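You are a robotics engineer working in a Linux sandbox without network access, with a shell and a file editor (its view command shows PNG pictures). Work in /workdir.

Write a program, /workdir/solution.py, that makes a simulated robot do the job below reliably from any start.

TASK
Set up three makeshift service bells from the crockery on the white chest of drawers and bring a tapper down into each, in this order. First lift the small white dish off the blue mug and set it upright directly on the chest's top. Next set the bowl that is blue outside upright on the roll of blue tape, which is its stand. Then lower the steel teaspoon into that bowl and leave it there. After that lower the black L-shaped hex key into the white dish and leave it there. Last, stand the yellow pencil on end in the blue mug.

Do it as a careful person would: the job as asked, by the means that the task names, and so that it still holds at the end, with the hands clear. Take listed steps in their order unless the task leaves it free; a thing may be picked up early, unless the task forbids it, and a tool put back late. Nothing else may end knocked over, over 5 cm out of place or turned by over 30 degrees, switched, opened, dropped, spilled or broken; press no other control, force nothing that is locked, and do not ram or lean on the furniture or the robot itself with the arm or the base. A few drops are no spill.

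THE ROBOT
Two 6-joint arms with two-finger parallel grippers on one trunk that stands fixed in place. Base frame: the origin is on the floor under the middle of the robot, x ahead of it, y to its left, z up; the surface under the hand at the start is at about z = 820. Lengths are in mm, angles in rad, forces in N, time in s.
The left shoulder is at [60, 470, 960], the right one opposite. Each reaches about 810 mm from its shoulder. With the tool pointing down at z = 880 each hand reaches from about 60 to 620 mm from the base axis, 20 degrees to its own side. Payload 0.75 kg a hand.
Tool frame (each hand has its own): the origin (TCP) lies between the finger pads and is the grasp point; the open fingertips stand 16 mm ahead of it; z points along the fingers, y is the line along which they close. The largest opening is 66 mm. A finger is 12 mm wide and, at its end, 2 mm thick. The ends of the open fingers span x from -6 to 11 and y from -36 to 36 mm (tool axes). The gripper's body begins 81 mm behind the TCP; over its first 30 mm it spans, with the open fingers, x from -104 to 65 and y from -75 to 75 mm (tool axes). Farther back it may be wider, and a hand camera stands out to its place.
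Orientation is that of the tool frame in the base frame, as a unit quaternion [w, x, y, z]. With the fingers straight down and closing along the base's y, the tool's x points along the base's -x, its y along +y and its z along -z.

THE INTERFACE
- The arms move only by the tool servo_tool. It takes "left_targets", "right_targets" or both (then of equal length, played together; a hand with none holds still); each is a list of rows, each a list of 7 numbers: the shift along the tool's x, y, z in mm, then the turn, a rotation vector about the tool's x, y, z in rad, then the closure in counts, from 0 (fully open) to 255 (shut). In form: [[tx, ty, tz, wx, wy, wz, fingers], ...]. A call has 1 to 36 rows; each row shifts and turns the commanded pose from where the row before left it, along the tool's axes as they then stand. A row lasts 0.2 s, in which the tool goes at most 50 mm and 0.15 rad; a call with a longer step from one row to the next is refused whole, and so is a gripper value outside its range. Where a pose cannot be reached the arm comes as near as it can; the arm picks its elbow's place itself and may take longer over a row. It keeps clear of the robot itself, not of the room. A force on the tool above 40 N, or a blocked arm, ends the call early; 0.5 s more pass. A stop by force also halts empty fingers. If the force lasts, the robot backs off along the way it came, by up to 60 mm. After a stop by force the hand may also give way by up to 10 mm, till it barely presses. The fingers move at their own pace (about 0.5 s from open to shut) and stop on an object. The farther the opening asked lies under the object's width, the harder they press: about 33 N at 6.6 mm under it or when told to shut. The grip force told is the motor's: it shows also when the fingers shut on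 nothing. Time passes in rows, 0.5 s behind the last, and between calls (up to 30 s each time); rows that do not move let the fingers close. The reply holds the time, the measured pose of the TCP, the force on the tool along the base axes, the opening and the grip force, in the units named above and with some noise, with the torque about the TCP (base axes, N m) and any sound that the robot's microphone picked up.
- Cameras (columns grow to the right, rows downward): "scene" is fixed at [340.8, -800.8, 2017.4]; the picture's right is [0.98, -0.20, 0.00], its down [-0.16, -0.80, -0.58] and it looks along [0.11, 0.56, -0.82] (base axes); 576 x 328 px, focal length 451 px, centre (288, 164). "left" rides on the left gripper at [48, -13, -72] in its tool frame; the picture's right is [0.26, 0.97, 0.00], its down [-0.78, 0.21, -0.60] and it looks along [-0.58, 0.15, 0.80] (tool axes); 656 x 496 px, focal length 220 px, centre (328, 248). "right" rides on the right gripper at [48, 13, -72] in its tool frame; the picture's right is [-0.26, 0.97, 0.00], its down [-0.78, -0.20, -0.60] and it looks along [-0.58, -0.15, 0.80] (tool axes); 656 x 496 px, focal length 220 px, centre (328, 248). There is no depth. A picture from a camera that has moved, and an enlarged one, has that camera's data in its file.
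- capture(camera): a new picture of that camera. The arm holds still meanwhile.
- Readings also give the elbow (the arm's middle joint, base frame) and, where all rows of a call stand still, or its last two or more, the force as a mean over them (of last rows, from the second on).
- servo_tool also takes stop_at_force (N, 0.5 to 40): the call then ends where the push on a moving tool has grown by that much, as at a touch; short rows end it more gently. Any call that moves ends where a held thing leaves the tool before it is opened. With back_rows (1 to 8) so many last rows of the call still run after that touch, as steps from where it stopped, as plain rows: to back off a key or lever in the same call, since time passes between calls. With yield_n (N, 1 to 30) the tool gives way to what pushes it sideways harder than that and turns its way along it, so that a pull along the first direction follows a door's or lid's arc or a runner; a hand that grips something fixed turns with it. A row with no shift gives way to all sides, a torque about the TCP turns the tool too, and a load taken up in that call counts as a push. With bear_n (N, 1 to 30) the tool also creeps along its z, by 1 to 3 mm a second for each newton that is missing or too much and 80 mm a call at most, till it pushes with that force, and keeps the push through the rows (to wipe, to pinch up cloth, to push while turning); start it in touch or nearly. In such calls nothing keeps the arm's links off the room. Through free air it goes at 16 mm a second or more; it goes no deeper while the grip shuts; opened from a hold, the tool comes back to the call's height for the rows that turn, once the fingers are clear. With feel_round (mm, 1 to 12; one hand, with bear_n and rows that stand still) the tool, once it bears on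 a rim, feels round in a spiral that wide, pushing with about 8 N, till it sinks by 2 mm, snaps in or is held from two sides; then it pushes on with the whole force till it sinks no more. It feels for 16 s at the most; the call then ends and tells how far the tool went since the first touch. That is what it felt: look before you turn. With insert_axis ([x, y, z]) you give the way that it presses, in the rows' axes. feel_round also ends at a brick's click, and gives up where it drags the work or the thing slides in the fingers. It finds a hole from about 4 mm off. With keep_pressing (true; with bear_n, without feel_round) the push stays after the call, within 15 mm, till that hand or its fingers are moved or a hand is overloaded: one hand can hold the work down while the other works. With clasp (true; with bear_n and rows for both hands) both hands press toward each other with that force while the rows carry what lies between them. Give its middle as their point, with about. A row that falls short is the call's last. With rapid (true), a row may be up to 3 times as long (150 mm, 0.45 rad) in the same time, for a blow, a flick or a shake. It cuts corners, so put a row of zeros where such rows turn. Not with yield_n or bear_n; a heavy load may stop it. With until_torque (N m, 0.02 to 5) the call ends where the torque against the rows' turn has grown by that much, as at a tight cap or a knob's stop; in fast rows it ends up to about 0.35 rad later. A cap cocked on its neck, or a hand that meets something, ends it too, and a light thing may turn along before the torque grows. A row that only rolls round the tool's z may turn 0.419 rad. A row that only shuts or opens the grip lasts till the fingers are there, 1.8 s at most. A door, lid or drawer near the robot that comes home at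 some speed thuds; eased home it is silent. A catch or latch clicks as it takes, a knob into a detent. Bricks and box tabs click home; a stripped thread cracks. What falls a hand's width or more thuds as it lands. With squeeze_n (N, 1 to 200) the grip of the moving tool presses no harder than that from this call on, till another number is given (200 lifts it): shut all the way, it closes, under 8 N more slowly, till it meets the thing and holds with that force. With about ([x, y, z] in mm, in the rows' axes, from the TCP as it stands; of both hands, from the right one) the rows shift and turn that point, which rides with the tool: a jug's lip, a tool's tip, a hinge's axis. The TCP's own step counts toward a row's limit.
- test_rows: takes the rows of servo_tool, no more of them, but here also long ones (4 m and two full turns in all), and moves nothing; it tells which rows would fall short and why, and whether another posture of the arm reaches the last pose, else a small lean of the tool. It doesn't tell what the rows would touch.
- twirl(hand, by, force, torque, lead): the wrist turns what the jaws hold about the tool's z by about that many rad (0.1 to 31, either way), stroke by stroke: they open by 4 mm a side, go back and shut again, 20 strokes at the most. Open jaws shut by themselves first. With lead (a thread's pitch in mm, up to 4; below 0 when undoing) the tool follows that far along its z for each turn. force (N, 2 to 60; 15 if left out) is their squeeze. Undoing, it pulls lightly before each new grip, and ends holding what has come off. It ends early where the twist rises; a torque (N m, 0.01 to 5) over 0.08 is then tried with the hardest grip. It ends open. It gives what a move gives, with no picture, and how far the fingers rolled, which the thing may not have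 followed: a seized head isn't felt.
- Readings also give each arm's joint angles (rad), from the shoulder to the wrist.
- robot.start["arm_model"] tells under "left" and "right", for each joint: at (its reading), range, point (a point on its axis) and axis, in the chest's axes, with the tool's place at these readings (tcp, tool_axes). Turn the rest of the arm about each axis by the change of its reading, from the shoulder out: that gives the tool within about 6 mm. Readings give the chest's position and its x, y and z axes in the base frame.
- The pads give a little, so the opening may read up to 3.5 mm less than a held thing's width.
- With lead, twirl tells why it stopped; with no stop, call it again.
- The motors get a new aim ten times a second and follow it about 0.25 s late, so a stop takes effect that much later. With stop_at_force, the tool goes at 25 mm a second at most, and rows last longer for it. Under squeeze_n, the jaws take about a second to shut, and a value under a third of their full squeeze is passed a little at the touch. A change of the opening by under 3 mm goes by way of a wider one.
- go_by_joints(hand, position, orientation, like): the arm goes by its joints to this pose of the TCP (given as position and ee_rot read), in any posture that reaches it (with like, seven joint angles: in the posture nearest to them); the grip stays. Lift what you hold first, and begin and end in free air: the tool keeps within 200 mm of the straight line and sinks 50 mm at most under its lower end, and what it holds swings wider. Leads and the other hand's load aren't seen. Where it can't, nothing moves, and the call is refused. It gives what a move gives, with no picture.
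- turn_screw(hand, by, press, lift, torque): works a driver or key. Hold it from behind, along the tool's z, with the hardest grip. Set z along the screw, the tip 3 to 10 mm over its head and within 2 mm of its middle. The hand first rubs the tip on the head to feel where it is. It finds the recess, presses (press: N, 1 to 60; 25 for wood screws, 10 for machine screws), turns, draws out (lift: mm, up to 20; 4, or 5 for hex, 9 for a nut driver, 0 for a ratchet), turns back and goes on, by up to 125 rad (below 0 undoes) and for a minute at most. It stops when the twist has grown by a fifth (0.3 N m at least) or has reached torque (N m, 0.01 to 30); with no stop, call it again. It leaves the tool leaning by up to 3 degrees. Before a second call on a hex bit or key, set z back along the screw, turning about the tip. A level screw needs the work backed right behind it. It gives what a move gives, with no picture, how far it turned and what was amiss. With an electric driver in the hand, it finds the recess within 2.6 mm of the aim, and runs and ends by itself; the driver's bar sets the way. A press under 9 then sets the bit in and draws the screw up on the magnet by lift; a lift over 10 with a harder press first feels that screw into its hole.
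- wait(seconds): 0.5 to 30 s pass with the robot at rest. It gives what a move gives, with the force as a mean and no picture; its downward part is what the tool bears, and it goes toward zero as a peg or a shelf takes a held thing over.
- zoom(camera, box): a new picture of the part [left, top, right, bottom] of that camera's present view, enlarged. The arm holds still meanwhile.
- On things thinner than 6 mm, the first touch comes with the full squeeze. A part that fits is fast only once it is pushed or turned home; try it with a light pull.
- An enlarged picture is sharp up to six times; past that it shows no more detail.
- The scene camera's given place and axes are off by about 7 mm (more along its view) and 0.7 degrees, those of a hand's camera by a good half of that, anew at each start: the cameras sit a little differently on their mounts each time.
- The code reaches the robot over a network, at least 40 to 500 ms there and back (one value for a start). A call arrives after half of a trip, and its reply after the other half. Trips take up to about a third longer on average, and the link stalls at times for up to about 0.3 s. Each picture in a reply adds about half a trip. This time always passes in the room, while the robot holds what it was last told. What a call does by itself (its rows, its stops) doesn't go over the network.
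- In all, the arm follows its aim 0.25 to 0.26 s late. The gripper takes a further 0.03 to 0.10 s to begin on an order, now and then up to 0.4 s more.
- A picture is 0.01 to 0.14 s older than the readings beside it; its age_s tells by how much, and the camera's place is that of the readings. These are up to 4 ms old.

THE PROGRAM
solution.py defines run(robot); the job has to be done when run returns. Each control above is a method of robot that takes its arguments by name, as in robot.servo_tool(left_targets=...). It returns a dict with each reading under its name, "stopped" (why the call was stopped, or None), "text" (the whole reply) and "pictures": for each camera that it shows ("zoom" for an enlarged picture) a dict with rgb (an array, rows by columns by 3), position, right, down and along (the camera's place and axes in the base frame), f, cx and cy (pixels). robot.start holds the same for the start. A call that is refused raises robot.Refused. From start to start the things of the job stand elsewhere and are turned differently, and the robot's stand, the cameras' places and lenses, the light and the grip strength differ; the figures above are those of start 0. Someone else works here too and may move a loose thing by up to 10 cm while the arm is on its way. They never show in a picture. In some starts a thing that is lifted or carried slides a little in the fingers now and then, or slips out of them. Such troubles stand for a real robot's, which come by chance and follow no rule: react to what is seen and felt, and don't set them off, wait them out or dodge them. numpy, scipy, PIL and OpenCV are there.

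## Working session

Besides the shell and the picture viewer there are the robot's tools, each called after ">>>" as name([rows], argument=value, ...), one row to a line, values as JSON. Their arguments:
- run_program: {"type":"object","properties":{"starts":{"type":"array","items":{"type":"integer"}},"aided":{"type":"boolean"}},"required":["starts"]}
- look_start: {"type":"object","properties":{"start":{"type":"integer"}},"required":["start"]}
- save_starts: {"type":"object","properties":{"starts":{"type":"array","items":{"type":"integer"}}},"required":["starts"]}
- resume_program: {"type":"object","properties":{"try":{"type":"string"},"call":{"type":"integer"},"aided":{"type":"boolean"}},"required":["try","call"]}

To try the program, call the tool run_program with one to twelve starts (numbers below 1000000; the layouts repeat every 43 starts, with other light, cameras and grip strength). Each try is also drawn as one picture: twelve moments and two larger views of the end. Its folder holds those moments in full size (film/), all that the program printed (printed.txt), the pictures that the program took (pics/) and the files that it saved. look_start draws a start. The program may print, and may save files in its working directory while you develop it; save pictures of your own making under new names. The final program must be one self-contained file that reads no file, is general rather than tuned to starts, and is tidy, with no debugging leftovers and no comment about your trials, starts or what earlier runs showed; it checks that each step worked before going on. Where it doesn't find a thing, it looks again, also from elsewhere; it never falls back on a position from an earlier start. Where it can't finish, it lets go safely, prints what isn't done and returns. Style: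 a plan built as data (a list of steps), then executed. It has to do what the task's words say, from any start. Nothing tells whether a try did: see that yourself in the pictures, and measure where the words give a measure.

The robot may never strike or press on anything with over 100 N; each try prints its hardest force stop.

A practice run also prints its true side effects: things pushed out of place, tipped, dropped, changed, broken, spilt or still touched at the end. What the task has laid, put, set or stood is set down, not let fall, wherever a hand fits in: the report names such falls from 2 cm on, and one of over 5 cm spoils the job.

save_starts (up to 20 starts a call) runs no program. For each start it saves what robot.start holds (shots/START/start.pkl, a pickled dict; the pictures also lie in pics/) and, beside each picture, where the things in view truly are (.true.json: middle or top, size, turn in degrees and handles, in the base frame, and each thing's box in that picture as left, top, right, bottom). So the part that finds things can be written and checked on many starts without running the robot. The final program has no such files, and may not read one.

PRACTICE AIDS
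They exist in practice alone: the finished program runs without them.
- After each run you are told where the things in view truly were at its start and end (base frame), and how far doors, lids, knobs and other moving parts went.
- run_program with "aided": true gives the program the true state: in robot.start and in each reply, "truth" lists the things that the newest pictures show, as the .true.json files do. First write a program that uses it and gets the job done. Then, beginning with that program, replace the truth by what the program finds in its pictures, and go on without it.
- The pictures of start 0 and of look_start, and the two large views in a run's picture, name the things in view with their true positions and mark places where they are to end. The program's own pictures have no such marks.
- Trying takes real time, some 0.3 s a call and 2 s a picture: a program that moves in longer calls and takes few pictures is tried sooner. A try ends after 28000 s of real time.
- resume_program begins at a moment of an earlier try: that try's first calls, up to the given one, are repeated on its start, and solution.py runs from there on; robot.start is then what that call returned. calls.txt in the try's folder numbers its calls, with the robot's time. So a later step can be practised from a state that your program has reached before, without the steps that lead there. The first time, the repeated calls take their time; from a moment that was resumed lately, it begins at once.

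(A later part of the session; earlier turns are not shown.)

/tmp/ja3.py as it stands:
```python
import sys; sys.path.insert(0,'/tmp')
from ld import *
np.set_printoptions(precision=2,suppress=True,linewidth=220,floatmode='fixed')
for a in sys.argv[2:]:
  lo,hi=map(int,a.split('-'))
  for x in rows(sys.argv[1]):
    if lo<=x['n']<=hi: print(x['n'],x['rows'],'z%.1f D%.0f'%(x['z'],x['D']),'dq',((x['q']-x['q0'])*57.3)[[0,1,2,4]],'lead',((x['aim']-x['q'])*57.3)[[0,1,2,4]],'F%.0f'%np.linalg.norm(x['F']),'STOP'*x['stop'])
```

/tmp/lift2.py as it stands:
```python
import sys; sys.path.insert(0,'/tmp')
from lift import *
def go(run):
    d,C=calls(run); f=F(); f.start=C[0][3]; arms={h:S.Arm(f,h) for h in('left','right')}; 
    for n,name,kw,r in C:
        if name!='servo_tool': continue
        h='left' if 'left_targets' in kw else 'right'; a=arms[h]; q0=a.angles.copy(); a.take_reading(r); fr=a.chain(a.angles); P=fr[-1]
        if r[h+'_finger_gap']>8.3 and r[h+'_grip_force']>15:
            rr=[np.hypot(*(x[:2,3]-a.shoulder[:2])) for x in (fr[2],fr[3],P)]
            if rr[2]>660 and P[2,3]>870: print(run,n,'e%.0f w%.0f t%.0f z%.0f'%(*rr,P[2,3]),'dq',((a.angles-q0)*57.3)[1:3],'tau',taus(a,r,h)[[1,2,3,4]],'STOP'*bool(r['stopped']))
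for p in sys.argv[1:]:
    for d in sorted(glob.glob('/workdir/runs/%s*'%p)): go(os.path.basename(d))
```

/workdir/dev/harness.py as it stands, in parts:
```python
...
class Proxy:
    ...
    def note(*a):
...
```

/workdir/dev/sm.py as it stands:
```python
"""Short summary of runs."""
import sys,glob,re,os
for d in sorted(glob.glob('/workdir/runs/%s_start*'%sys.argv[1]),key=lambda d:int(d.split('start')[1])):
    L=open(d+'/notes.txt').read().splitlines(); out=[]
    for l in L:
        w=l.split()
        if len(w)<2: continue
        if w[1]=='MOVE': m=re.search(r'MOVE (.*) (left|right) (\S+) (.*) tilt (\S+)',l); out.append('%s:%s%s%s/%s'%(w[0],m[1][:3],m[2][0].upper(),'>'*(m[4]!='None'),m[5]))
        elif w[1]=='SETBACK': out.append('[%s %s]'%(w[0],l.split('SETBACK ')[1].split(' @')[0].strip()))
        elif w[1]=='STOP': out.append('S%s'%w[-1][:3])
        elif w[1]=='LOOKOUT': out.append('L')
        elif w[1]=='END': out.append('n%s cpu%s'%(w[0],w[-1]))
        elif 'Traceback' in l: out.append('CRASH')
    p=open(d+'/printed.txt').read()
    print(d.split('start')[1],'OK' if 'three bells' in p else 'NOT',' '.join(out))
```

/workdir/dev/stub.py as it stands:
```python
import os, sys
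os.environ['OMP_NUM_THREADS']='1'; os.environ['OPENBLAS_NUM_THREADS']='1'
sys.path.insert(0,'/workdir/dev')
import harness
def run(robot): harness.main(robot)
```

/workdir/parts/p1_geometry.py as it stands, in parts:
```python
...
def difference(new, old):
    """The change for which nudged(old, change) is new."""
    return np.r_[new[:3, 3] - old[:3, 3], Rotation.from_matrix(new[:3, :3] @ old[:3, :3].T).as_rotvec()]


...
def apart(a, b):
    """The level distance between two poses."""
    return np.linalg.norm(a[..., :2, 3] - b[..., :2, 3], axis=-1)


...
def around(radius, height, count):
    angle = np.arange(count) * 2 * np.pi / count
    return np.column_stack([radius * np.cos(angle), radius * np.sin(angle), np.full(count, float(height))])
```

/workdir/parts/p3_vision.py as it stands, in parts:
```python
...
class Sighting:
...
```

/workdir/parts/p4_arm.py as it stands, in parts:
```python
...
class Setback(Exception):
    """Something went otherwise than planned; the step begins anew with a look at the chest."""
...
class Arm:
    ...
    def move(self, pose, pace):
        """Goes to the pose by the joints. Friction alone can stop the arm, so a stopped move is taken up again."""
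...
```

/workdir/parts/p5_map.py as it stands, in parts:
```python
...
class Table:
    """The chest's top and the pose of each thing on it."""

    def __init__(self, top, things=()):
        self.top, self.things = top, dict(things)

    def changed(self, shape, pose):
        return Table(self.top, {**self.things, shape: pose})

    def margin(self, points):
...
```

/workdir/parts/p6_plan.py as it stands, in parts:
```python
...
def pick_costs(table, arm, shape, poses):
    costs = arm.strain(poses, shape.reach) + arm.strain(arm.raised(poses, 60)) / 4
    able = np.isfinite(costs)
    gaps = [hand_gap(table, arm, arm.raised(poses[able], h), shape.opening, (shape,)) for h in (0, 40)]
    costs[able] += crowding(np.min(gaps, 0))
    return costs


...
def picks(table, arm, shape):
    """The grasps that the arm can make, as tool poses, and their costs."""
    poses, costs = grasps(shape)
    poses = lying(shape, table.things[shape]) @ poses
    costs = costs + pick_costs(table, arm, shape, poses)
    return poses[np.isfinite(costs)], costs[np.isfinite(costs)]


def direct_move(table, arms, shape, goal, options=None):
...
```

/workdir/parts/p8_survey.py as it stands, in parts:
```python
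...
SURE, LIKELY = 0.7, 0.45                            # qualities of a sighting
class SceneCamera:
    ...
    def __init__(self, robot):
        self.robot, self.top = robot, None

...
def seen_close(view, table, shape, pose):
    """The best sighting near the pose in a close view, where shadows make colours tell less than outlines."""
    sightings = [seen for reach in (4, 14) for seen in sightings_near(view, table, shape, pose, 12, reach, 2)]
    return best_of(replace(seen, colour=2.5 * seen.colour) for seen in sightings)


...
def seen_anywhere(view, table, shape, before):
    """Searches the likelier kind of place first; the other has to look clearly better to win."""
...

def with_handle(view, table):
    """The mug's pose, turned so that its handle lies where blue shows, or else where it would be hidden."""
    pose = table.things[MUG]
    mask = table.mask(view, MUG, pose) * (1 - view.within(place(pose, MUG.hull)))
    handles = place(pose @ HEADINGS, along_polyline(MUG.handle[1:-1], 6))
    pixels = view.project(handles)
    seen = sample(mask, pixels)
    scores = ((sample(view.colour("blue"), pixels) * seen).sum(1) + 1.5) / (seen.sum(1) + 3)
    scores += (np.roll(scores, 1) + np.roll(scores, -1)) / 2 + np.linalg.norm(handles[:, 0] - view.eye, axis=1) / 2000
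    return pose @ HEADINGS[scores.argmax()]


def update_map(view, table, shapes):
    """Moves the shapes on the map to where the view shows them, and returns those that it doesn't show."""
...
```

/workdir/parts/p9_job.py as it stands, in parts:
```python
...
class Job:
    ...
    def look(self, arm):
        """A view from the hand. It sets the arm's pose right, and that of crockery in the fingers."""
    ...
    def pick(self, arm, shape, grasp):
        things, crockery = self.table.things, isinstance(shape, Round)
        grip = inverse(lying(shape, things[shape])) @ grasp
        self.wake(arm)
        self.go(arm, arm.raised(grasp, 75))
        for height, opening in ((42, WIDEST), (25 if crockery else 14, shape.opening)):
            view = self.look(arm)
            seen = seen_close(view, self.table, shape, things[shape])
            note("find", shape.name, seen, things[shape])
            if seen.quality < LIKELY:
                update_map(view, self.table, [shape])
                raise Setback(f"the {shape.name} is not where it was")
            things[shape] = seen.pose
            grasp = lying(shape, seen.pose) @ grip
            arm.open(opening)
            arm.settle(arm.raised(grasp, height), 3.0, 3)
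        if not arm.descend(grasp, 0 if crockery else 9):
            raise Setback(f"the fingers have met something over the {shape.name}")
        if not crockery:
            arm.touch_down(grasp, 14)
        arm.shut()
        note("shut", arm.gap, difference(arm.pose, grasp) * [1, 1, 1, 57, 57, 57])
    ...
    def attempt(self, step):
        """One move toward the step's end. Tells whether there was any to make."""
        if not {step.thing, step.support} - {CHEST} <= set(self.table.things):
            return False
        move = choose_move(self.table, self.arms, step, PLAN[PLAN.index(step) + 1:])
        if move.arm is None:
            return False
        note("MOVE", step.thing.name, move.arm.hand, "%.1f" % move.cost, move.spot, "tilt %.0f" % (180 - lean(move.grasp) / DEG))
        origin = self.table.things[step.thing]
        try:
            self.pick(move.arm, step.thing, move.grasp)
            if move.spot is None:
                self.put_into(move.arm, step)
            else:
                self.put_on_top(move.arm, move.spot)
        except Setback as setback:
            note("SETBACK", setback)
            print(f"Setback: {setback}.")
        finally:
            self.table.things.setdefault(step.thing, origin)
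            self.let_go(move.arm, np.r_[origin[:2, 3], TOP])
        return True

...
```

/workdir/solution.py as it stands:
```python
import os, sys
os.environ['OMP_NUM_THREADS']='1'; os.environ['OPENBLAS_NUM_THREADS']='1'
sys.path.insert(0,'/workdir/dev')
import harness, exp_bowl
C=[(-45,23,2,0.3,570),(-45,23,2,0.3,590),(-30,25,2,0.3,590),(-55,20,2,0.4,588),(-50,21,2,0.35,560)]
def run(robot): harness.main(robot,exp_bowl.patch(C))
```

```bash
cd /workdir; cat > /tmp/e3.py <<'E'
import sys; sys.path.insert(0,'/workdir/dev'); from ed import *
sub('p5_map','''    def __init__(self, top, things=()):
        self.top, self.things = top, dict(things)

    def changed(self, shape, pose):
        return Table(self.top, {**self.things, shape: pose})
''','''    def __init__(self, top, things=(), failed=()):
        self.top, self.things = top, dict(things)
        self.failed = list(failed)  # tool poses of grasps that came to nothing

    def changed(self, shape, pose):
        return Table(self.top, {**self.things, shape: pose}, self.failed)
''')
sub('p6_plan','''    costs = costs + pick_costs(table, arm, shape, poses)
''','''    costs = costs + pick_costs(table, arm, shape, poses)
    for failed in table.failed:
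        costs += 0.8 * (apart(poses, failed) < 30) * (abs(poses - failed)[:, :3, :3].max((1, 2)) < 0.35)
''')
sub('p8_survey','def with_handle(','''def seen_again(view, table, shape):
    """The shape in a close view: near its place on the map, unless it shows better somewhere around."""
    pose = table.things[shape]
    seen = seen_close(view, table, shape, pose)
    if seen.quality < 0.85:
        other = seen_anywhere(view, table, shape, Sighting(None))
        if other.quality > LIKELY and apart(other.pose, pose) < 140:
            other = seen_close(view, table, shape, other.pose)
            return other if other.quality > seen.quality + 0.05 else seen
    return seen


def with_handle(''')
sub('p9_job','''            view = self.look(arm)
            seen = seen_close(view, self.table, shape, things[shape])
            note("find", shape.name, seen, things[shape])
            if seen.quality < LIKELY:
                update_map(view, self.table, [shape])
                raise Setback(f"the {shape.name} is not where it was")
            things[shape] = seen.pose
''','''            expected, seen = things[shape], seen_again(self.look(arm), self.table, shape)
            note("find", shape.name, seen, things[shape])
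            if seen.quality > LIKELY:
                things[shape] = seen.pose
            if seen.quality <= LIKELY or np.linalg.norm(difference(seen.pose, expected) * [1, 1, 1, 60, 60, 60]) > 25:
                raise Setback(f"the {shape.name} is not where it was")
''')
sub('p9_job','''            print(f"Setback: {setback}.")
        finally:''','''            print(f"Setback: {setback}.")
            self.table.failed.append(move.grasp)
        finally:''')
E
python /tmp/e3.py; sed -n '/def seen_anywhere/,/^def seen_again/p' parts/p8_survey.py; cp dev/stub.py solution.py
```

```text
def seen_anywhere(view, table, shape, before):
    """Searches the likelier kind of place first; the other has to look clearly better to win."""
    searches = [seen_stacked, seen_on_top]
    if isinstance(shape, Slim) and (before.pose is None or before.pose[2, 3] < TOP + 10):
        searches.reverse()
    first = best_of([searches[0](view, table, shape), before])
    enough = LIKELY + 0.1 if searches[0] is seen_on_top else SURE
    second = searches[1](view, table, shape) if first.quality < enough else first
    return second if second.quality > max(first.quality + 0.15, LIKELY) else first


def seen_again(view, table, shape):
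```

>>> run_program(starts=[1,8,9,13,16,17,18,19,20,22,25,26], aided=true)

```text
start 1: the program ran to its end; ended at 535 s after 276 calls; force stops 0; side effects: none; picture: runs/018_start1/film.png
truly, at the start (base frame, mm): small dish middle [528.0, -140.0, 926.0], turned 90.0 degrees; white chest top top [511.0, 100.0, 820.0], turned -90.0 degrees; cereal bowl middle [661.0, -92.0, 854.0], turned 177.0 degrees; masking tape middle [573.0, 277.0, 832.0], turned 88.0 degrees; teaspoon middle [343.0, 93.0, 827.0], turned 100.0 degrees; hex key middle [400.0, 283.0, 822.0], turned -150.0 degrees; pencil middle [297.0, -105.0, 824.0], turned 97.0 degrees; mug middle [528.0, -122.0, 867.0], turned 90.0 degrees; lid middle [528.0, 450.0, 1030.0], turned -110.0 degrees
truly, at the end (base frame, mm): small dish middle [369.0, -50.0, 831.0], turned 60.0 degrees; white chest top top [511.0, 100.0, 820.0], turned -90.0 degrees; cereal bowl middle [576.0, 277.0, 870.0], turned -123.0 degrees; masking tape middle [576.0, 277.0, 832.0], turned 88.0 degrees; teaspoon middle [582.0, 255.0, 884.0], turned 105.0 degrees; hex key middle [383.0, -55.0, 838.0], turned 165.0 degrees; pencil middle [544.0, -147.0, 898.0], turned 156.0 degrees; mug middle [528.0, -122.0, 867.0], turned 90.0 degrees
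truly, parts that move: top white chest drawer slides from 0 (shut) to 343 (open) mm: 0 at the start, 0 to 0 on the way, 0 at the end; second white chest drawer slides from 0 (shut) to 343 (open) mm: 0 at the start, 0 to 0 on the way, 0 at the end
Setback: the bowl is not where it was.
The three bells are set up, each with its tapper.

start 8: the program ran to its end; ended at 618 s after 347 calls; force stops 3, the hardest at 40 N; side effects: water tipped; water was pushed out of place; masking tape was pushed out of place; picture: runs/018_start8/film.png
truly, at the start (base frame, mm): small dish middle [520.0, -317.0, 926.0], turned 90.0 degrees; white chest top top [561.0, 100.0, 820.0], turned -90.0 degrees; cereal bowl middle [655.0, -173.0, 854.0], turned 173.0 degrees; masking tape middle [541.0, 102.0, 832.0], turned -29.0 degrees; teaspoon middle [397.0, -83.0, 827.0], turned 12.0 degrees; hex key middle [425.0, -21.0, 822.0], turned 4.0 degrees; pencil middle [401.0, -272.0, 824.0], turned -61.0 degrees; mug middle [520.0, -299.0, 867.0], turned 90.0 degrees; lid middle [520.0, 273.0, 1030.0], turned -110.0 degrees; water bottle middle [520.0, 273.0, 926.0], turned -110.0 degrees
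truly, at the end (base frame, mm): small dish middle [491.0, -173.0, 831.0], turned 103.0 degrees; white chest top top [561.0, 100.0, 820.0], turned -90.0 degrees; cereal bowl middle [520.0, 192.0, 871.0], turned -165.0 degrees; masking tape middle [520.0, 192.0, 832.0], turned -39.0 degrees; teaspoon middle [537.0, 208.0, 884.0], turned -135.0 degrees; hex key middle [480.0, -171.0, 839.0], turned 0.0 degrees; pencil middle [511.0, -301.0, 897.0], turned -64.0 degrees; mug middle [520.0, -299.0, 867.0], turned 90.0 degrees
truly, parts that move: top white chest drawer slides from 0 (shut) to 343 (open) mm: 0 at the start, 0 to 0 on the way, 0 at the end; second white chest drawer slides from 0 (shut) to 343 (open) mm: 0 at the start, 0 to 0 on the way, 0 at the end
Setback: the bowl has slipped from the fingers.
Setback: the pencil is not where it was.
The three bells are set up, each with its tapper.

start 9: the program ran to its end; ended at 490 s after 297 calls; force stops 0; side effects: none; picture: runs/018_start9/film.png
truly, at the start (base frame, mm): small dish middle [470.0, -154.0, 926.0], turned 90.0 degrees; white chest top top [511.0, 150.0, 820.0], turned -90.0 degrees; cereal bowl middle [631.0, -59.0, 854.0], turned 147.0 degrees; masking tape middle [582.0, 196.0, 832.0], turned 96.0 degrees; teaspoon middle [301.0, 140.0, 827.0], turned 89.0 degrees; hex key middle [454.0, 144.0, 822.0], turned -73.0 degrees; pencil middle [384.0, -132.0, 824.0], turned 81.0 degrees; mug middle [470.0, -136.0, 867.0], turned 90.0 degrees; lid middle [470.0, 436.0, 1030.0], turned -110.0 degrees; water bottle middle [470.0, 436.0, 926.0], turned -110.0 degrees
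truly, at the end (base frame, mm): small dish middle [385.0, 39.0, 831.0], turned 133.0 degrees; white chest top top [511.0, 150.0, 820.0], turned -90.0 degrees; cereal bowl middle [584.0, 197.0, 870.0], turned 128.0 degrees; masking tape middle [584.0, 197.0, 832.0], turned 96.0 degrees; teaspoon middle [598.0, 177.0, 884.0], turned 120.0 degrees; hex key middle [393.0, 51.0, 838.0], turned -120.0 degrees; pencil middle [483.0, -166.0, 897.0], turned 139.0 degrees; mug middle [470.0, -136.0, 867.0], turned 90.0 degrees
truly, parts that move: top white chest drawer slides from 0 (shut) to 343 (open) mm: 0 at the start, 0 to 0 on the way, 0 at the end; second white chest drawer slides from 0 (shut) to 343 (open) mm: 0 at the start, 0 to 0 on the way, 0 at the end
Setback: the spoon has slipped from the fingers.
The three bells are set up, each with its tapper.

start 13: the program ran to its end; ended at 621 s after 394 calls; force stops 12, the hardest at 40 N; side effects: none; picture: runs/018_start13/film.png
truly, at the start (base frame, mm): small dish middle [520.0, -295.0, 926.0], turned 90.0 degrees; white chest top top [561.0, 100.0, 820.0], turned -90.0 degrees; cereal bowl middle [580.0, -145.0, 854.0], turned 90.0 degrees; masking tape middle [622.0, 45.0, 832.0], turned 116.0 degrees; teaspoon middle [360.0, -111.0, 827.0], turned 98.0 degrees; hex key middle [454.0, 99.0, 822.0], turned 6.0 degrees; pencil middle [413.0, -165.0, 824.0], turned -93.0 degrees; mug middle [520.0, -277.0, 867.0], turned 90.0 degrees; lid middle [520.0, 295.0, 1030.0], turned -110.0 degrees; water bottle middle [520.0, 295.0, 926.0], turned -110.0 degrees
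truly, at the end (base frame, mm): small dish middle [419.0, -3.0, 831.0], turned 141.0 degrees; white chest top top [561.0, 100.0, 820.0], turned -90.0 degrees; cereal bowl middle [622.0, 46.0, 871.0], turned 90.0 degrees; masking tape middle [622.0, 46.0, 832.0], turned 116.0 degrees; teaspoon middle [638.0, 24.0, 884.0], turned 119.0 degrees; hex key middle [423.0, -17.0, 838.0], turned 104.0 degrees; pencil middle [520.0, -276.0, 897.0], turned -91.0 degrees; mug middle [520.0, -276.0, 867.0], turned 90.0 degrees
truly, parts that move: top white chest drawer slides from 0 (shut) to 343 (open) mm: 0 at the start, 0 to 0 on the way, 0 at the end; second white chest drawer slides from 0 (shut) to 343 (open) mm: 0 at the start, 0 to 0 on the way, 0 at the end
Setback: the left arm is held up.
Setback: the left arm is held up.
The three bells are set up, each with its tapper.

start 16: the program ran to its end; ended at 531 s after 354 calls; force stops 0; side effects: none; picture: runs/018_start16/film.png
truly, at the start (base frame, mm): small dish middle [470.0, -181.0, 926.0], turned 90.0 degrees; white chest top top [511.0, 150.0, 820.0], turned -90.0 degrees; cereal bowl middle [631.0, -65.0, 854.0], turned -40.0 degrees; masking tape middle [558.0, 137.0, 832.0], turned 72.0 degrees; teaspoon middle [340.0, 8.0, 827.0], turned -150.0 degrees; hex key middle [399.0, 156.0, 822.0], turned -95.0 degrees; pencil middle [333.0, -125.0, 824.0], turned 41.0 degrees; mug middle [470.0, -163.0, 867.0], turned 90.0 degrees; lid middle [470.0, 409.0, 1030.0], turned -110.0 degrees; water bottle middle [470.0, 409.0, 926.0], turned -110.0 degrees
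truly, at the end (base frame, mm): small dish middle [627.0, -216.0, 831.0], turned 135.0 degrees; white chest top top [511.0, 150.0, 820.0], turned -90.0 degrees; cereal bowl middle [557.0, 137.0, 870.0], turned -55.0 degrees; masking tape middle [557.0, 137.0, 832.0], turned 72.0 degrees; teaspoon middle [583.0, 137.0, 883.0], turned -179.0 degrees; hex key middle [634.0, -204.0, 838.0], turned -120.0 degrees; pencil middle [485.0, -192.0, 898.0], turned 132.0 degrees; mug middle [470.0, -163.0, 867.0], turned 90.0 degrees; lid middle [470.0, 409.0, 1030.0], turned -110.0 degrees
truly, parts that move: top white chest drawer slides from 0 (shut) to 343 (open) mm: 0 at the start, 0 to 0 on the way, 0 at the end; second white chest drawer slides from 0 (shut) to 343 (open) mm: 0 at the start, 0 to 0 on the way, 0 at the end
Setback: the bowl is not where it was.
The three bells are set up, each with its tapper.

start 17: the program ran to its end; ended at 564 s after 316 calls; force stops 0; side effects: none; picture: runs/018_start17/film.png
truly, at the start (base frame, mm): small dish middle [470.0, -320.0, 926.0], turned 90.0 degrees; white chest top top [511.0, 100.0, 820.0], turned -90.0 degrees; cereal bowl middle [530.0, -170.0, 854.0], turned 90.0 degrees; masking tape middle [535.0, 131.0, 832.0], turned -10.0 degrees; teaspoon middle [362.0, -125.0, 827.0], turned -21.0 degrees; hex key middle [359.0, 108.0, 822.0], turned 138.0 degrees; pencil middle [319.0, -273.0, 824.0], turned 66.0 degrees; mug middle [470.0, -302.0, 867.0], turned 90.0 degrees; lid middle [470.0, 270.0, 1030.0], turned -110.0 degrees; water bottle middle [470.0, 270.0, 926.0], turned -110.0 degrees
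truly, at the end (base frame, mm): small dish middle [367.0, 20.0, 831.0], turned 139.0 degrees; white chest top top [511.0, 100.0, 820.0], turned -90.0 degrees; cereal bowl middle [534.0, 133.0, 871.0], turned -176.0 degrees; masking tape middle [534.0, 133.0, 832.0], turned -10.0 degrees; teaspoon middle [508.0, 134.0, 882.0], turned 1.0 degrees; hex key middle [376.0, 9.0, 838.0], turned 135.0 degrees; pencil middle [471.0, -338.0, 897.0], turned 96.0 degrees; mug middle [471.0, -302.0, 867.0], turned 91.0 degrees; lid middle [470.0, 270.0, 1030.0], turned -110.0 degrees; water bottle middle [470.0, 270.0, 926.0], turned -110.0 degrees
truly, parts that move: top white chest drawer slides from 0 (shut) to 343 (open) mm: 0 at the start, 0 to 0 on the way, 0 at the end; second white chest drawer slides from 0 (shut) to 343 (open) mm: 0 at the start, 0 to 0 on the way, 0 at the end
Setback: the bowl is not where it was.
The three bells are set up, each with its tapper.

start 18: the program ran to its end; ended at 136 s after 77 calls; force stops 0; side effects: none; picture: runs/018_start18/film.png
truly, at the start (base frame, mm): small dish middle [520.0, -191.0, 926.0], turned 90.0 degrees; white chest top top [561.0, 100.0, 820.0], turned -90.0 degrees; cereal bowl middle [682.0, -122.0, 854.0], turned -13.0 degrees; masking tape middle [538.0, 174.0, 832.0], turned 11.0 degrees; teaspoon middle [384.0, 5.0, 827.0], turned -139.0 degrees; hex key middle [401.0, 123.0, 822.0], turned 142.0 degrees; pencil middle [400.0, -151.0, 824.0], turned 86.0 degrees; mug middle [520.0, -173.0, 867.0], turned 90.0 degrees; lid middle [520.0, 399.0, 1030.0], turned -110.0 degrees; water bottle middle [520.0, 399.0, 926.0], turned -110.0 degrees
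truly, at the end (base frame, mm): small dish middle [475.0, -92.0, 831.0], turned 16.0 degrees; white chest top top [561.0, 100.0, 820.0], turned -90.0 degrees; cereal bowl middle [703.0, -68.0, 854.0], turned -12.0 degrees; masking tape middle [538.0, 174.0, 832.0], turned 11.0 degrees; teaspoon middle [384.0, 5.0, 827.0], turned -139.0 degrees; hex key middle [401.0, 123.0, 822.0], turned 142.0 degrees; pencil middle [400.0, -151.0, 824.0], turned 86.0 degrees; mug middle [521.0, -174.0, 867.0], turned 87.0 degrees
truly, parts that move: top white chest drawer slides from 0 (shut) to 343 (open) mm: 0 at the start, 0 to 0 on the way, 0 at the end; second white chest drawer slides from 0 (shut) to 343 (open) mm: 0 at the start, 0 to 0 on the way, 0 at the end
Setback: the fingers have no sound grip on the bowl.
Not done: set the blue bowl upright on the roll of tape.
Not done: lower the teaspoon into the bowl.
Not done: lower the hex key into the dish.
Not done: stand the pencil on end in the mug.

start 19: the program ran to its end; ended at 417 s after 271 calls; force stops 0; side effects: none; picture: runs/018_start19/film.png
truly, at the start (base frame, mm): small dish middle [470.0, -274.0, 926.0], turned 90.0 degrees; white chest top top [511.0, 100.0, 820.0], turned -90.0 degrees; cereal bowl middle [661.0, -151.0, 854.0], turned 157.0 degrees; masking tape middle [412.0, 113.0, 832.0], turned 112.0 degrees; teaspoon middle [360.0, -161.0, 827.0], turned -177.0 degrees; hex key middle [382.0, 1.0, 822.0], turned -11.0 degrees; pencil middle [353.0, -265.0, 824.0], turned 134.0 degrees; mug middle [470.0, -256.0, 867.0], turned 90.0 degrees; lid middle [470.0, 316.0, 1030.0], turned -110.0 degrees; water bottle middle [470.0, 316.0, 926.0], turned -110.0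 degrees
truly, at the end (base frame, mm): small dish middle [483.0, -92.0, 831.0], turned 120.0 degrees; white chest top top [511.0, 100.0, 820.0], turned -90.0 degrees; cereal bowl middle [411.0, 114.0, 870.0], turned -170.0 degrees; masking tape middle [411.0, 114.0, 832.0], turned 112.0 degrees; teaspoon middle [428.0, 134.0, 883.0], turned -133.0 degrees; hex key middle [479.0, -77.0, 838.0], turned -59.0 degrees; pencil middle [473.0, -272.0, 913.0], turned -47.0 degrees; mug middle [470.0, -256.0, 867.0], turned 90.0 degrees; lid middle [470.0, 316.0, 1030.0], turned -110.0 degrees; water bottle middle [470.0, 316.0, 926.0], turned -110.0 degrees
truly, parts that move: top white chest drawer slides from 0 (shut) to 343 (open) mm: 0 at the start, 0 to 0 on the way, 0 at the end
Setback: the hex key has slipped from the fingers.
The three bells are set up, each with its tapper.

start 20: the program ran to its end; ended at 440 s after 253 calls; force stops 0; side effects: teaspoon was dropped, not set down; teaspoon was let fall 12 cm into its place; picture: runs/018_start20/film.png
truly, at the start (base frame, mm): small dish middle [470.0, -179.0, 926.0], turned 90.0 degrees; white chest top top [511.0, 150.0, 820.0], turned -90.0 degrees; cereal bowl middle [627.0, -54.0, 854.0], turned -55.0 degrees; masking tape middle [494.0, 219.0, 832.0], turned -165.0 degrees; teaspoon middle [326.0, 9.0, 827.0], turned -126.0 degrees; hex key middle [378.0, 191.0, 822.0], turned -106.0 degrees; pencil middle [341.0, -161.0, 824.0], turned 107.0 degrees; mug middle [470.0, -161.0, 867.0], turned 90.0 degrees; lid middle [470.0, 411.0, 1030.0], turned -110.0 degrees; water bottle middle [470.0, 411.0, 926.0], turned -110.0 degrees
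truly, at the end (base frame, mm): small dish middle [401.0, -41.0, 831.0], turned 133.0 degrees; white chest top top [511.0, 150.0, 820.0], turned -90.0 degrees; cereal bowl middle [494.0, 219.0, 871.0], turned -62.0 degrees; masking tape middle [494.0, 219.0, 832.0], turned -165.0 degrees; teaspoon middle [515.0, 138.0, 828.0], turned -146.0 degrees; hex key middle [378.0, 191.0, 822.0], turned -106.0 degrees; pencil middle [341.0, -161.0, 824.0], turned 107.0 degrees; mug middle [470.0, -161.0, 867.0], turned 90.0 degrees; lid middle [470.0, 411.0, 1030.0], turned -110.0 degrees
truly, parts that move: top white chest drawer slides from 0 (shut) to 343 (open) mm: 0 at the start, 0 to 0 on the way, 0 at the end; second white chest drawer slides from 0 (shut) to 343 (open) mm: 0 at the start, 0 to 0 on the way, 0 at the end
Setback: the spoon has slipped from the fingers.
Setback: the fingers have no sound grip on the spoon.
Setback: the spoon has slid in the fingers.
Setback: the spoon is not where it was.
Setback: the spoon has slipped from the fingers.
Not done: lower the teaspoon into the bowl.
Not done: lower the hex key into the dish.
Not done: stand the pencil on end in the mug.

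start 22: the program ran to its end; ended at 621 s after 317 calls; force stops 0; side effects: none; picture: runs/018_start22/film.png
truly, at the start (base frame, mm): small dish middle [470.0, -199.0, 926.0], turned 90.0 degrees; white chest top top [511.0, 100.0, 820.0], turned -90.0 degrees; cereal bowl middle [648.0, -105.0, 854.0], turned 153.0 degrees; masking tape middle [564.0, 169.0, 832.0], turned -12.0 degrees; teaspoon middle [508.0, 6.0, 827.0], turned 90.0 degrees; hex key middle [395.0, 165.0, 822.0], turned 39.0 degrees; pencil middle [389.0, -214.0, 824.0], turned -107.0 degrees; mug middle [470.0, -181.0, 867.0], turned 90.0 degrees; lid middle [470.0, 391.0, 1030.0], turned -110.0 degrees; water bottle middle [470.0, 391.0, 926.0], turned -110.0 degrees
truly, at the end (base frame, mm): small dish middle [344.0, -89.0, 831.0], turned 92.0 degrees; white chest top top [511.0, 100.0, 820.0], turned -90.0 degrees; cereal bowl middle [566.0, 166.0, 871.0], turned 134.0 degrees; masking tape middle [566.0, 166.0, 832.0], turned -12.0 degrees; teaspoon middle [570.0, 141.0, 883.0], turned 106.0 degrees; hex key middle [351.0, -102.0, 838.0], turned 120.0 degrees; pencil middle [469.0, -197.0, 913.0], turned 102.0 degrees; mug middle [470.0, -181.0, 867.0], turned 91.0 degrees; lid middle [470.0, 391.0, 1030.0], turned -110.0 degrees
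truly, parts that move: top white chest drawer slides from 0 (shut) to 343 (open) mm: 0 at the start, 0 to 0 on the way, 0 at the end; second white chest drawer slides from 0 (shut) to 343 (open) mm: 0 at the start, 0 to 0 on the way, 0 at the end
The three bells are set up, each with its tapper.

start 25: the program ran to its end; ended at 406 s after 254 calls; force stops 2, the hardest at 40 N; side effects: none; picture: runs/018_start25/film.png
truly, at the start (base frame, mm): small dish middle [470.0, -223.0, 926.0], turned 90.0 degrees; white chest top top [511.0, 100.0, 820.0], turned -90.0 degrees; cereal bowl middle [576.0, -57.0, 854.0], turned -176.0 degrees; masking tape middle [545.0, 117.0, 832.0], turned 41.0 degrees; teaspoon middle [363.0, 14.0, 827.0], turned 6.0 degrees; hex key middle [401.0, 135.0, 822.0], turned 158.0 degrees; pencil middle [344.0, -167.0, 824.0], turned 102.0 degrees; mug middle [470.0, -205.0, 867.0], turned 90.0 degrees; lid middle [470.0, 367.0, 1030.0], turned -110.0 degrees; water bottle middle [470.0, 367.0, 926.0], turned -110.0 degrees
truly, at the end (base frame, mm): small dish middle [416.0, -80.0, 831.0], turned 93.0 degrees; white chest top top [511.0, 100.0, 820.0], turned -90.0 degrees; cereal bowl middle [543.0, 122.0, 870.0], turned -161.0 degrees; masking tape middle [543.0, 122.0, 832.0], turned 41.0 degrees; teaspoon middle [549.0, 97.0, 882.0], turned 104.0 degrees; hex key middle [452.0, 327.0, 822.0], turned 163.0 degrees; pencil middle [344.0, -167.0, 824.0], turned 102.0 degrees; mug middle [470.0, -205.0, 867.0], turned 90.0 degrees; lid middle [470.0, 367.0, 1030.0], turned -110.0 degrees; water bottle middle [470.0, 367.0, 926.0], turned -110.0 degrees
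truly, parts that move: top white chest drawer slides from 0 (shut) to 343 (open) mm: 0 at the start, 0 to 0 on the way, 0 at the end; second white chest drawer slides from 0 (shut) to 343 (open) mm: 0 at the start, 0 to 0 on the way, 0 at the end
Setback: the hex key has slipped from the fingers.
Setback: the hex key can't be set down as it is held.
Setback: the hex key can't be set down as it is held.
Not done: lower the hex key into the dish.
Not done: stand the pencil on end in the mug.

start 26: the program ran to its end; ended at 542 s after 318 calls; force stops 1, the hardest at 40 N; side effects: none; picture: runs/018_start26/film.png
truly, at the start (base frame, mm): small dish middle [470.0, -261.0, 926.0], turned 90.0 degrees; white chest top top [511.0, 100.0, 820.0], turned -90.0 degrees; cereal bowl middle [622.0, -109.0, 854.0], turned 64.0 degrees; masking tape middle [595.0, 147.0, 832.0], turned 63.0 degrees; teaspoon middle [365.0, 57.0, 827.0], turned 179.0 degrees; hex key middle [404.0, 143.0, 822.0], turned 132.0 degrees; pencil middle [334.0, -160.0, 824.0], turned 62.0 degrees; mug middle [470.0, -243.0, 867.0], turned 90.0 degrees; lid middle [470.0, 329.0, 1030.0], turned -110.0 degrees; water bottle middle [470.0, 329.0, 926.0], turned -110.0 degrees
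truly, at the end (base frame, mm): small dish middle [506.0, 52.0, 831.0], turned 83.0 degrees; white chest top top [511.0, 100.0, 820.0], turned -90.0 degrees; cereal bowl middle [596.0, 145.0, 870.0], turned 90.0 degrees; masking tape middle [596.0, 145.0, 832.0], turned 63.0 degrees; teaspoon middle [621.0, 139.0, 882.0], turned 165.0 degrees; hex key middle [519.0, 47.0, 838.0], turned 164.0 degrees; pencil middle [471.0, -279.0, 898.0], turned 102.0 degrees; mug middle [469.0, -243.0, 867.0], turned 91.0 degrees; lid middle [470.0, 329.0, 1030.0], turned -110.0 degrees; water bottle middle [470.0, 329.0, 926.0], turned -110.0 degrees
truly, parts that move: top white chest drawer slides from 0 (shut) to 343 (open) mm: 0 at the start, 0 to 0 on the way, 0 at the end; second white chest drawer slides from 0 (shut) to 343 (open) mm: 0 at the start, 0 to 0 on the way, 0 at the end
Setback: the bowl is not where it was.
The three bells are set up, each with its tapper.
```

```bash
cd /workdir; python dev/sm.py 018 | sed 's/has slipped from the fingers/SLIP/g; s/is not where it was/GONE/g; s/the //g'; echo; awk '$1>=40 && $1<=135' runs/018_start8/notes.txt | grep -v "locate\|descend\| map " | cut -c1-190
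```

```text
1 OK L 10:disR>/17 52:bowR>/23 [60 bowl GONE] 67:bowR>/18 105:bowL/18 138:spoL/0 181:hexL/15 L 225:penR/25 L n276 cpu157
8 OK 6:disR>/17 45:bowR>/18 83:bowL/40 S571 S570 S572 S570 [104 bowl SLIP] 113:bowL/16 151:spoR>/15 189:spoL/0 234:hexR/15 281:penR/25 [287 pencil GONE] 293:penR/25 n347 cpu173
9 OK 7:disR>/17 46:bowR>/23 85:bowL/18 128:spoL/0 [145 spoon SLIP] 151:spoL/0 196:hexL/0 249:penR/25 n297 cpu96
13 OK 5:disR>/17 47:bowR>/18 84:bowL/47 S578 S578 S579 [108 left arm is held up] 133:bowL/47 S584 S586 S586 S586 [156 left arm is held up] S586 S586 S587 191:bowL/47 S574 S576 233:spoL/30 288:hexL/0 332:penR/12 n394 cpu125
16 OK 9:disR>/17 46:bowR>/34 92:bowL/18 [98 bowl GONE] 105:bowL/18 153:spoL/0 203:hexL>/0 242:hexR/15 305:penR/12 n354 cpu117
17 OK 5:disR>/17 41:bowR>/18 80:bowL/18 [86 bowl GONE] 93:bowR>/18 128:bowL/22 172:spoL/30 222:hexL/0 262:penR/12 L n316 cpu96
18 NOT 7:disR>/23 46:bowR>/34 [63 fingers have no sound grip on bowl] n77 cpu34
19 OK 5:disR>/17 46:bowR/18 91:spoR/15 140:hexR/30 S550 [161 hex key SLIP] 169:hexR/15 218:penR/25 n271 cpu92
20 NOT 5:disR>/17 45:bowR>/34 86:bowL/18 122:spoL/15 S540 [140 spoon SLIP] 150:spoL/15 [165 fingers have no sound grip on spoon] 171:spoL/15 [194 spoon has slid in fingers] 215:spoL/15 [218 spoon GONE] 223:spoL/15 S552 [242 spoon SLIP] n253 cpu134
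22 OK L 12:disR>/17 45:bowR>/23 95:bowL/18 134:spoR>/30 181:spoL/0 225:hexL/0 267:penR/25 n317 cpu96
25 NOT L 12:disR>/17 58:bowL/40 S570 S569 106:spoL/0 160:hexL/15 [181 hex key SLIP] 187:hexL/15 [209 hex key can't be set down as it is held] 219:hexL/30 [238 hex key can't be set down as it is held] n254 cpu81
26 OK 11:disR>/34 63:bowR>/18 105:bowL/23 [111 bowl GONE] S600 123:bowL/23 172:spoL/0 218:hexL/15 264:penR/12 n318 cpu89

  45 MAP bowl [ 656 -172  820] t0 | tape [541 102 820] t0 | bott [519 269 819] t0 | hex  [426 -36 819] t0 | spoo [396 -89 820] t0 | dish [ 491 -173  820] t0 | mug [ 520 -317  820] t0 | penc 
  45 TRUTH dish [ 491 -173  831] y103 t0 | bowl [ 655 -173  854] y173 t0 | tape [541 102 832] y-29 t0 | poon [397 -83 827] y12 t0 |  key [425 -21 822] y4 t0 | ncil [ 401 -272  824] y-61 t0 |
  45 MOVE bowl right 3.5 [576.4 -50.6 820. ] tilt 18 
  50 find bowl 0.86/0.73/2.44 [-0.5 -0.5  0.6 -0.  -0.1 -0.2]  @ [ 655 -173] z[820 888] y173 t0
  54 find bowl 0.83/0.60/2.42 [-0.3 -0.2  0.2  0.   0.   0. ]  @ [ 655 -173] z[820 888] y173 t0
  60 shut 10.8 [-0.1  0.4 -1.3 -0.3 -0.2  0.1]  @ [ 655 -173] z[820 888] y174 t0
  62 load bowl 1.00 0.28 [-1.2 -2.6  1.5  3.5 -0.1  0.9] gap 11.1  @ [ 652 -176] z[843 927] y174 t5
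  66 load bowl 1.00 0.29 [ 0.1 -0.2 -0.1  0.1  0.1  0. ] gap 11.1  @ [576 -49] z[851 920] y175 t0
  68 load bowl 1.00 0.27 [-0.1  0.2  0.4 -0.1 -0.1  0. ] gap 11.1  @ [576 -51] z[850 918] y175 t0
  75 touch [13.3  9.4  2.8  2.5  2.1  0.9] 
  76 release [ 1.   0.5  0.8  0.2 -0.2  0.1]  @ [576 -50] z[820 888] y175 t0
  83 MAP tape [541 102 820] t0 | bott [519 269 819] t0 | hex  [426 -36 819] t0 | spoo [396 -89 820] t0 | dish [ 491 -173  820] t0 | bowl [576 -48 820] t0 | mug [ 520 -318  820] t0 | penc [ 4
  83 TRUTH dish [ 491 -173  831] y103 t0 | bowl [576 -50 854] y175 t0 | tape [541 102 832] y-29 t0 | poon [397 -83 827] y12 t0 |  key [425 -21 822] y4 t0 | ncil [ 401 -272  824] y-61 t0 | mu
  83 MOVE bowl left 1.9 None tilt 40 
  89 find bowl 0.85/0.57/2.42 [ 0.2  0.   0.1 -0.  -0.1 -0.1]  @ [576 -50] z[820 888] y175 t0
  92 find bowl 0.82/0.56/2.43 [ 0.2  0.1 -0.1  0.   0.   0. ]  @ [576 -50] z[820 888] y175 t0
  97 shut 10.3 [ 1.   0.7 -0.3  0.1 -0.4 -0.3]  @ [579 -50] z[817 894] y178 t3
  98 STOP stopped in row 5 (left hand): the force on the tool passed its limit at 40 N (the readings 571.2526791718938 
  99 STOP stopped in row 6 (left hand): the force on the tool passed its limit at 40 N (the readings 570.8743284814132 
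 102 load bowl 0.92 0.28 [-3.1 -4.9 -0.6  2.1 -0.1 -2.8] gap 10.2  @ [575 -45] z[860 936] y179 t3
 103 STOP stopped in row 5 (left hand): the force on the tool passed its limit at 40 N (the readings 572.0726512267038 
 104 STOP stopped in row 13 (left hand): the held thing left the tool; the commanded pose is now the 570.7718609777547 
 104 SETBACK the bowl has slipped from the fingers  @ [537  85] z[818 892] y-179 t2
 113 MAP bott [519 275 819] t0 | hex  [426 -36 819] t0 | spoo [397 -89 820] t0 | dish [ 491 -173  820] t0 | mug [ 520 -318  820] t0 | bowl [536  84 825] t3 | tape [520 194 820] t0 | penc [ 4
 113 TRUTH dish [ 491 -173  831] y103 t0 | bowl [537  85 855] y-179 t2 | tape [520 193 832] y-38 t0 | poon [397 -83 827] y12 t0 |  key [425 -21 822] y4 t0 | ncil [ 401 -272  824] y-61 t0 | m
 113 MOVE bowl left 0.0 None tilt 16 
 116 find bowl 0.68/0.83/2.44 [ 0.3 -0.2 -0.3 -0.2 -0.   0.9]  @ [537  85] z[818 892] y-179 t2
 118 find bowl 0.67/0.82/2.44 [ 0.2 -0.2 -0.1 -0.2 -0.   0.9]  @ [537  85] z[818 892] y-179 t2
 123 shut 9.9 [-1.  -0.4 -2.   0.5  0.2 -0.2]  @ [537  85] z[819 891] y-179 t2
 125 load bowl 0.95 0.42 [ 0.7  0.   1.1  0.9 -0.3 -0.3] gap 9.9  @ [534  87] z[845 931] y-178 t5
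 127 load bowl 0.97 0.42 [-0.  -0.2  0.2  0.2  0.   0. ] gap 9.9  @ [519 194] z[887 957] y-165 t1
 127 find tape 1.00/0.29/0.60 [-0.  -0.3  0.2  0.   0.   0. ]  @ [519 194] z[887 957] y-165 t1
 131 find tape 1.00/0.55/0.90 [-0.3 -1.3  0.   0.  -0.   0. ]  @ [519 194] z[887 957] y-165 t1
 134 load bowl 0.99 0.42 [ 0.  -0.1  0.1  0.1  0.   0. ] gap 9.9  @ [520 193] z[866 935] y-165 t0
 135 load bowl 0.99 0.42 [ 0. -0.  0.  0.  0. -0.] gap 9.9  @ [520 193] z[866 935] y-165 t0
```

```bash
cd /workdir; python /tmp/ja3.py 018_start8 96-105; python /tmp/lift2.py 018_start8 018_start13 018_start25 | awk '{print $1,$2,$3,$4,$5,$6,$7,$8,$9,$10,$11,$12,$13,$NF}' | cut -c5- | head -90
```

```text
96 3 z879.1 D570 dq [ 0.00  0.52  0.00 -1.03] lead [ 0.18 -0.20  0.54 -0.71] F5 
97 7 z878.2 D569 dq [ 0.11  0.06  0.17 -0.40] lead [ 0.06 -0.25  0.36 -0.31] F5 
98 5 z881.0 D570 dq [-0.17 -0.80 -0.46  4.93] lead [0.00 0.00 0.00 0.00] F2 STOP
99 6 z907.4 D570 dq [ 0.06 -2.46  0.17  0.06] lead [0.00 0.00 0.00 0.00] F1 STOP
100 5 z907.0 D570 dq [0.00 0.00 0.00 0.40] lead [ 0.14 -2.75 -0.60 -0.11] F12 
101 4 z918.6 D570 dq [ 0.00 -0.69 -0.40 -0.40] lead [ 0.18 -3.19 -0.51 -0.52] F17 
103 9 z923.2 D571 dq [ 0.34 -0.80 -0.29  3.84] lead [0.00 0.00 0.00 0.00] F5 STOP
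104 14 z1035.5 D570 dq [  0.69 -11.75   0.52   9.28] lead [0.00 0.00 0.00 0.00] F9 STOP
105 3 z1035.5 D570 dq [ 0.00  0.00  0.06 -0.17] lead [-0.00 -0.00 -0.06  0.17] F2 
start8 97 e272 w565 t676 z878 dq [0.1 0.2] tau [-2.8 -1.8 0.2 -0.3]
start8 98 e270 w564 t664 z881 dq [-0.8 -0.5] tau [ 0.2 -0.2 STOP
start8 99 e264 w560 t666 z907 dq [-2.5 0.2] tau [-0.9 -0.7 0.1 STOP
start8 100 e264 w560 t665 z907 dq [0.0 0.0] tau [ 6.2 2.6 -0.2]
start8 101 e262 w559 t668 z919 dq [-0.7 -0.4] tau [ 6.2 1.4 -1.1]
start13 105 e285 w579 t685 z875 dq [0.1 0.0] tau [-0.8 1.5 -0.1 2.0]
start13 106 e284 w579 t679 z874 dq [-0.2 -0.3] tau [ 0.8 1.3 STOP
start13 107 e283 w579 t679 z884 dq [-0.9 -0.1] tau [ 1.1 0.8 STOP
start13 108 e281 w578 t679 z896 dq [-0.7 -0.9] tau [1.4 3.0 0.0 STOP
start13 109 e279 w578 t679 z911 dq [-0.8 -1.4] tau [ 3.0 -2.7 -4.9]
start13 110 e279 w576 t676 z898 dq [-0.1 2.4] tau [-0.3 -2.5 0.2 -2.3]
start13 111 e277 w574 t680 z907 dq [-1.1 1.3] tau [ 2.3 -4.1 -5.5]
start13 113 e277 w576 t676 z968 dq [ 0.0 -12.1] tau [ 6.1 3.2]
start13 114 e288 w588 t680 z904 dq [5.8 0.1] tau [ 4.9 7.4 7.0]
start13 116 e290 w589 t682 z895 dq [0.7 0.4] tau [-2.1 -1.9 0.3 -0.9]
start13 117 e290 w589 t683 z888 dq [0.1 1.4] tau [-1.7 -1.5 0.5 -0.7]
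start13 118 e291 w590 t681 z879 dq [0.7 0.0] tau [1.0 3.1 0.1 3.3]
start13 119 e291 w590 t681 z877 dq [ 0.3 -0.2] tau [0.4 4.3 5.6]
start13 120 e293 w592 t684 z875 dq [ 1.0 -1.5] tau [-1.4 3.0 5.3]
start13 121 e293 w592 t685 z874 dq [-0.1 0.7] tau [-8.2 -7.8 1.1 -4.9]
start13 122 e293 w591 t685 z873 dq [-0.2 0.3] tau [-2.9 0.5 0.9 2.7]
start13 123 e293 w591 t685 z873 dq [0.0 0.1] tau [-5.0 -2.6 1.4 -0.0]
start13 124 e292 w591 t684 z872 dq [-0.1 0.3] tau [-7.2 -5.4 1.7 -2.1]
start13 125 e292 w590 t684 z871 dq [-0.2 0.6] tau [-9.3 -8.6 1.3 -5.0]
start13 151 e288 w584 t687 z885 dq [0.0 0.1] tau [-2.2 -0.9 -0.2 0.2]
start13 152 e286 w583 t677 z888 dq [-0.8 -0.3] tau [2.3 3.8 0.4 STOP
start13 153 e286 w583 t678 z895 dq [-0.3 -0.6] tau [ 8.6 1.2 -4.2]
start13 154 e285 w584 t680 z901 dq [-0.1 -0.7] tau [1.5 1.3 0.1 STOP
start13 155 e283 w582 t677 z911 dq [-1.2 0.2] tau [1.4 1.9 0.2 STOP
start13 156 e283 w582 t677 z914 dq [ 0.0 -0.5] tau [ 0.9 STOP
start13 157 e282 w581 t677 z919 dq [-0.6 0.2] tau [-0.2 0.1 -0.3 STOP
start13 158 e282 w581 t677 z920 dq [ 0.0 -0.1] tau [ 4.0 -2.1]
start13 159 e282 w581 t679 z918 dq [0.0 0.7] tau [-1.0 -0.4 -0.2 0.4]
start13 160 e283 w581 t681 z908 dq [0.7 0.7] tau [1.9 3.9 0.4 4.0]
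start13 161 e283 w581 t683 z909 dq [0.0 0.1] tau [8.1 5.0 1.3 1.0]
start13 162 e283 w582 t685 z916 dq [ 0.0 -1.3] tau [7.3 4.0 0.2]
start13 163 e282 w581 t684 z920 dq [-0.5 0.4] tau [ 0.5 0.5 STOP
start13 164 e284 w582 t681 z901 dq [1.0 1.1] tau [0.3 0.8 0.1 0.9]
start13 166 e284 w582 t680 z904 dq [-0.3 -0.8] tau [8.3 4.9 1.2 0.7]
start13 167 e282 w581 t681 z921 dq [-0.7 -1.5] tau [ 7.8 3.8 -0.3]
start13 168 e280 w580 t682 z930 dq [-0.8 0.0] tau [2.4 3.9 0.3 STOP
start13 169 e283 w581 t678 z903 dq [1.3 2.0] tau [0.2 1.3 0.2 1.4]
start13 170 e283 w582 t679 z908 dq [ 0.1 -1.1] tau [8.0 4.8 0.8]
start13 172 e284 w583 t684 z907 dq [ 0.5 -0.5] tau [-1.5 -1.6 -0.8]
start13 173 e284 w583 t684 z907 dq [0.0 0.2] tau [7.5 5.3 0.9 1.9]
start13 174 e284 w581 t680 z892 dq [-0.1 2.6] tau [ 0.2 -2.8 -3.3]
start13 175 e284 w581 t680 z890 dq [0.0 0.5] tau [1.5 2.1 0.2 2.0]
start13 176 e285 w581 t680 z886 dq [0.3 0.2] tau [-2.3 -2.4 -0.3 -1.3]
start13 177 e285 w581 t680 z884 dq [0.2 0.0] tau [-4.5 -1.3 -0.7 1.2]
start13 178 e286 w583 t682 z881 dq [ 0.7 -0.8] tau [-5.1 0.8 4.1]
start13 179 e288 w584 t682 z874 dq [ 0.7 -0.1] tau [-5.7 -2.1 1.3]
start13 180 e288 w584 t685 z874 dq [ 0.3 -0.2] tau [-7.8 -4.1 0.2]
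start13 181 e288 w584 t686 z873 dq [0.0 0.2] tau [-6.1 -2.6 -1.2 0.6]
start13 182 e288 w584 t686 z873 dq [0.0 0.0] tau [-9.7 -8.6 -1.8 -4.5]
start13 183 e288 w584 t686 z873 dq [0.0 0.1] tau [-8.4 -5.1 -1.3 -0.7]
start13 203 e283 w577 t682 z875 dq [0.1 0.1] tau [-2.4 -1.8 0.2 -0.7]
start13 204 e280 w574 t674 z877 dq [-1.2 1.1] tau [ 3.4 5.8 STOP
start13 205 e275 w571 t675 z905 dq [-2.6 0.3] tau [ 7.8 4.6 0.6]
start13 206 e272 w570 t676 z922 dq [-1.1 -1.2] tau [ 8.4 5.2 1.0]
start13 208 e270 w568 t674 z932 dq [-0.9 -0.4] tau [-0.9 -1.0 0.3 STOP
start25 72 e276 w571 t681 z880 dq [0.0 0.1] tau [-3.4 -2.3 0.3 -0.6]
start25 73 e275 w570 t674 z886 dq [-0.8 -0.5] tau [ 2.5 4.0 STOP
start25 74 e268 w566 t674 z914 dq [-2.7 0.3] tau [ 4.0 -1.3 -3.2]
start25 75 e266 w564 t674 z924 dq [-0.9 0.0] tau [ 6.2 2.0 -1.0]
start25 77 e262 w561 t669 z935 dq [-1.3 0.2] tau [-1.6 -2.9 0.4 STOP
```

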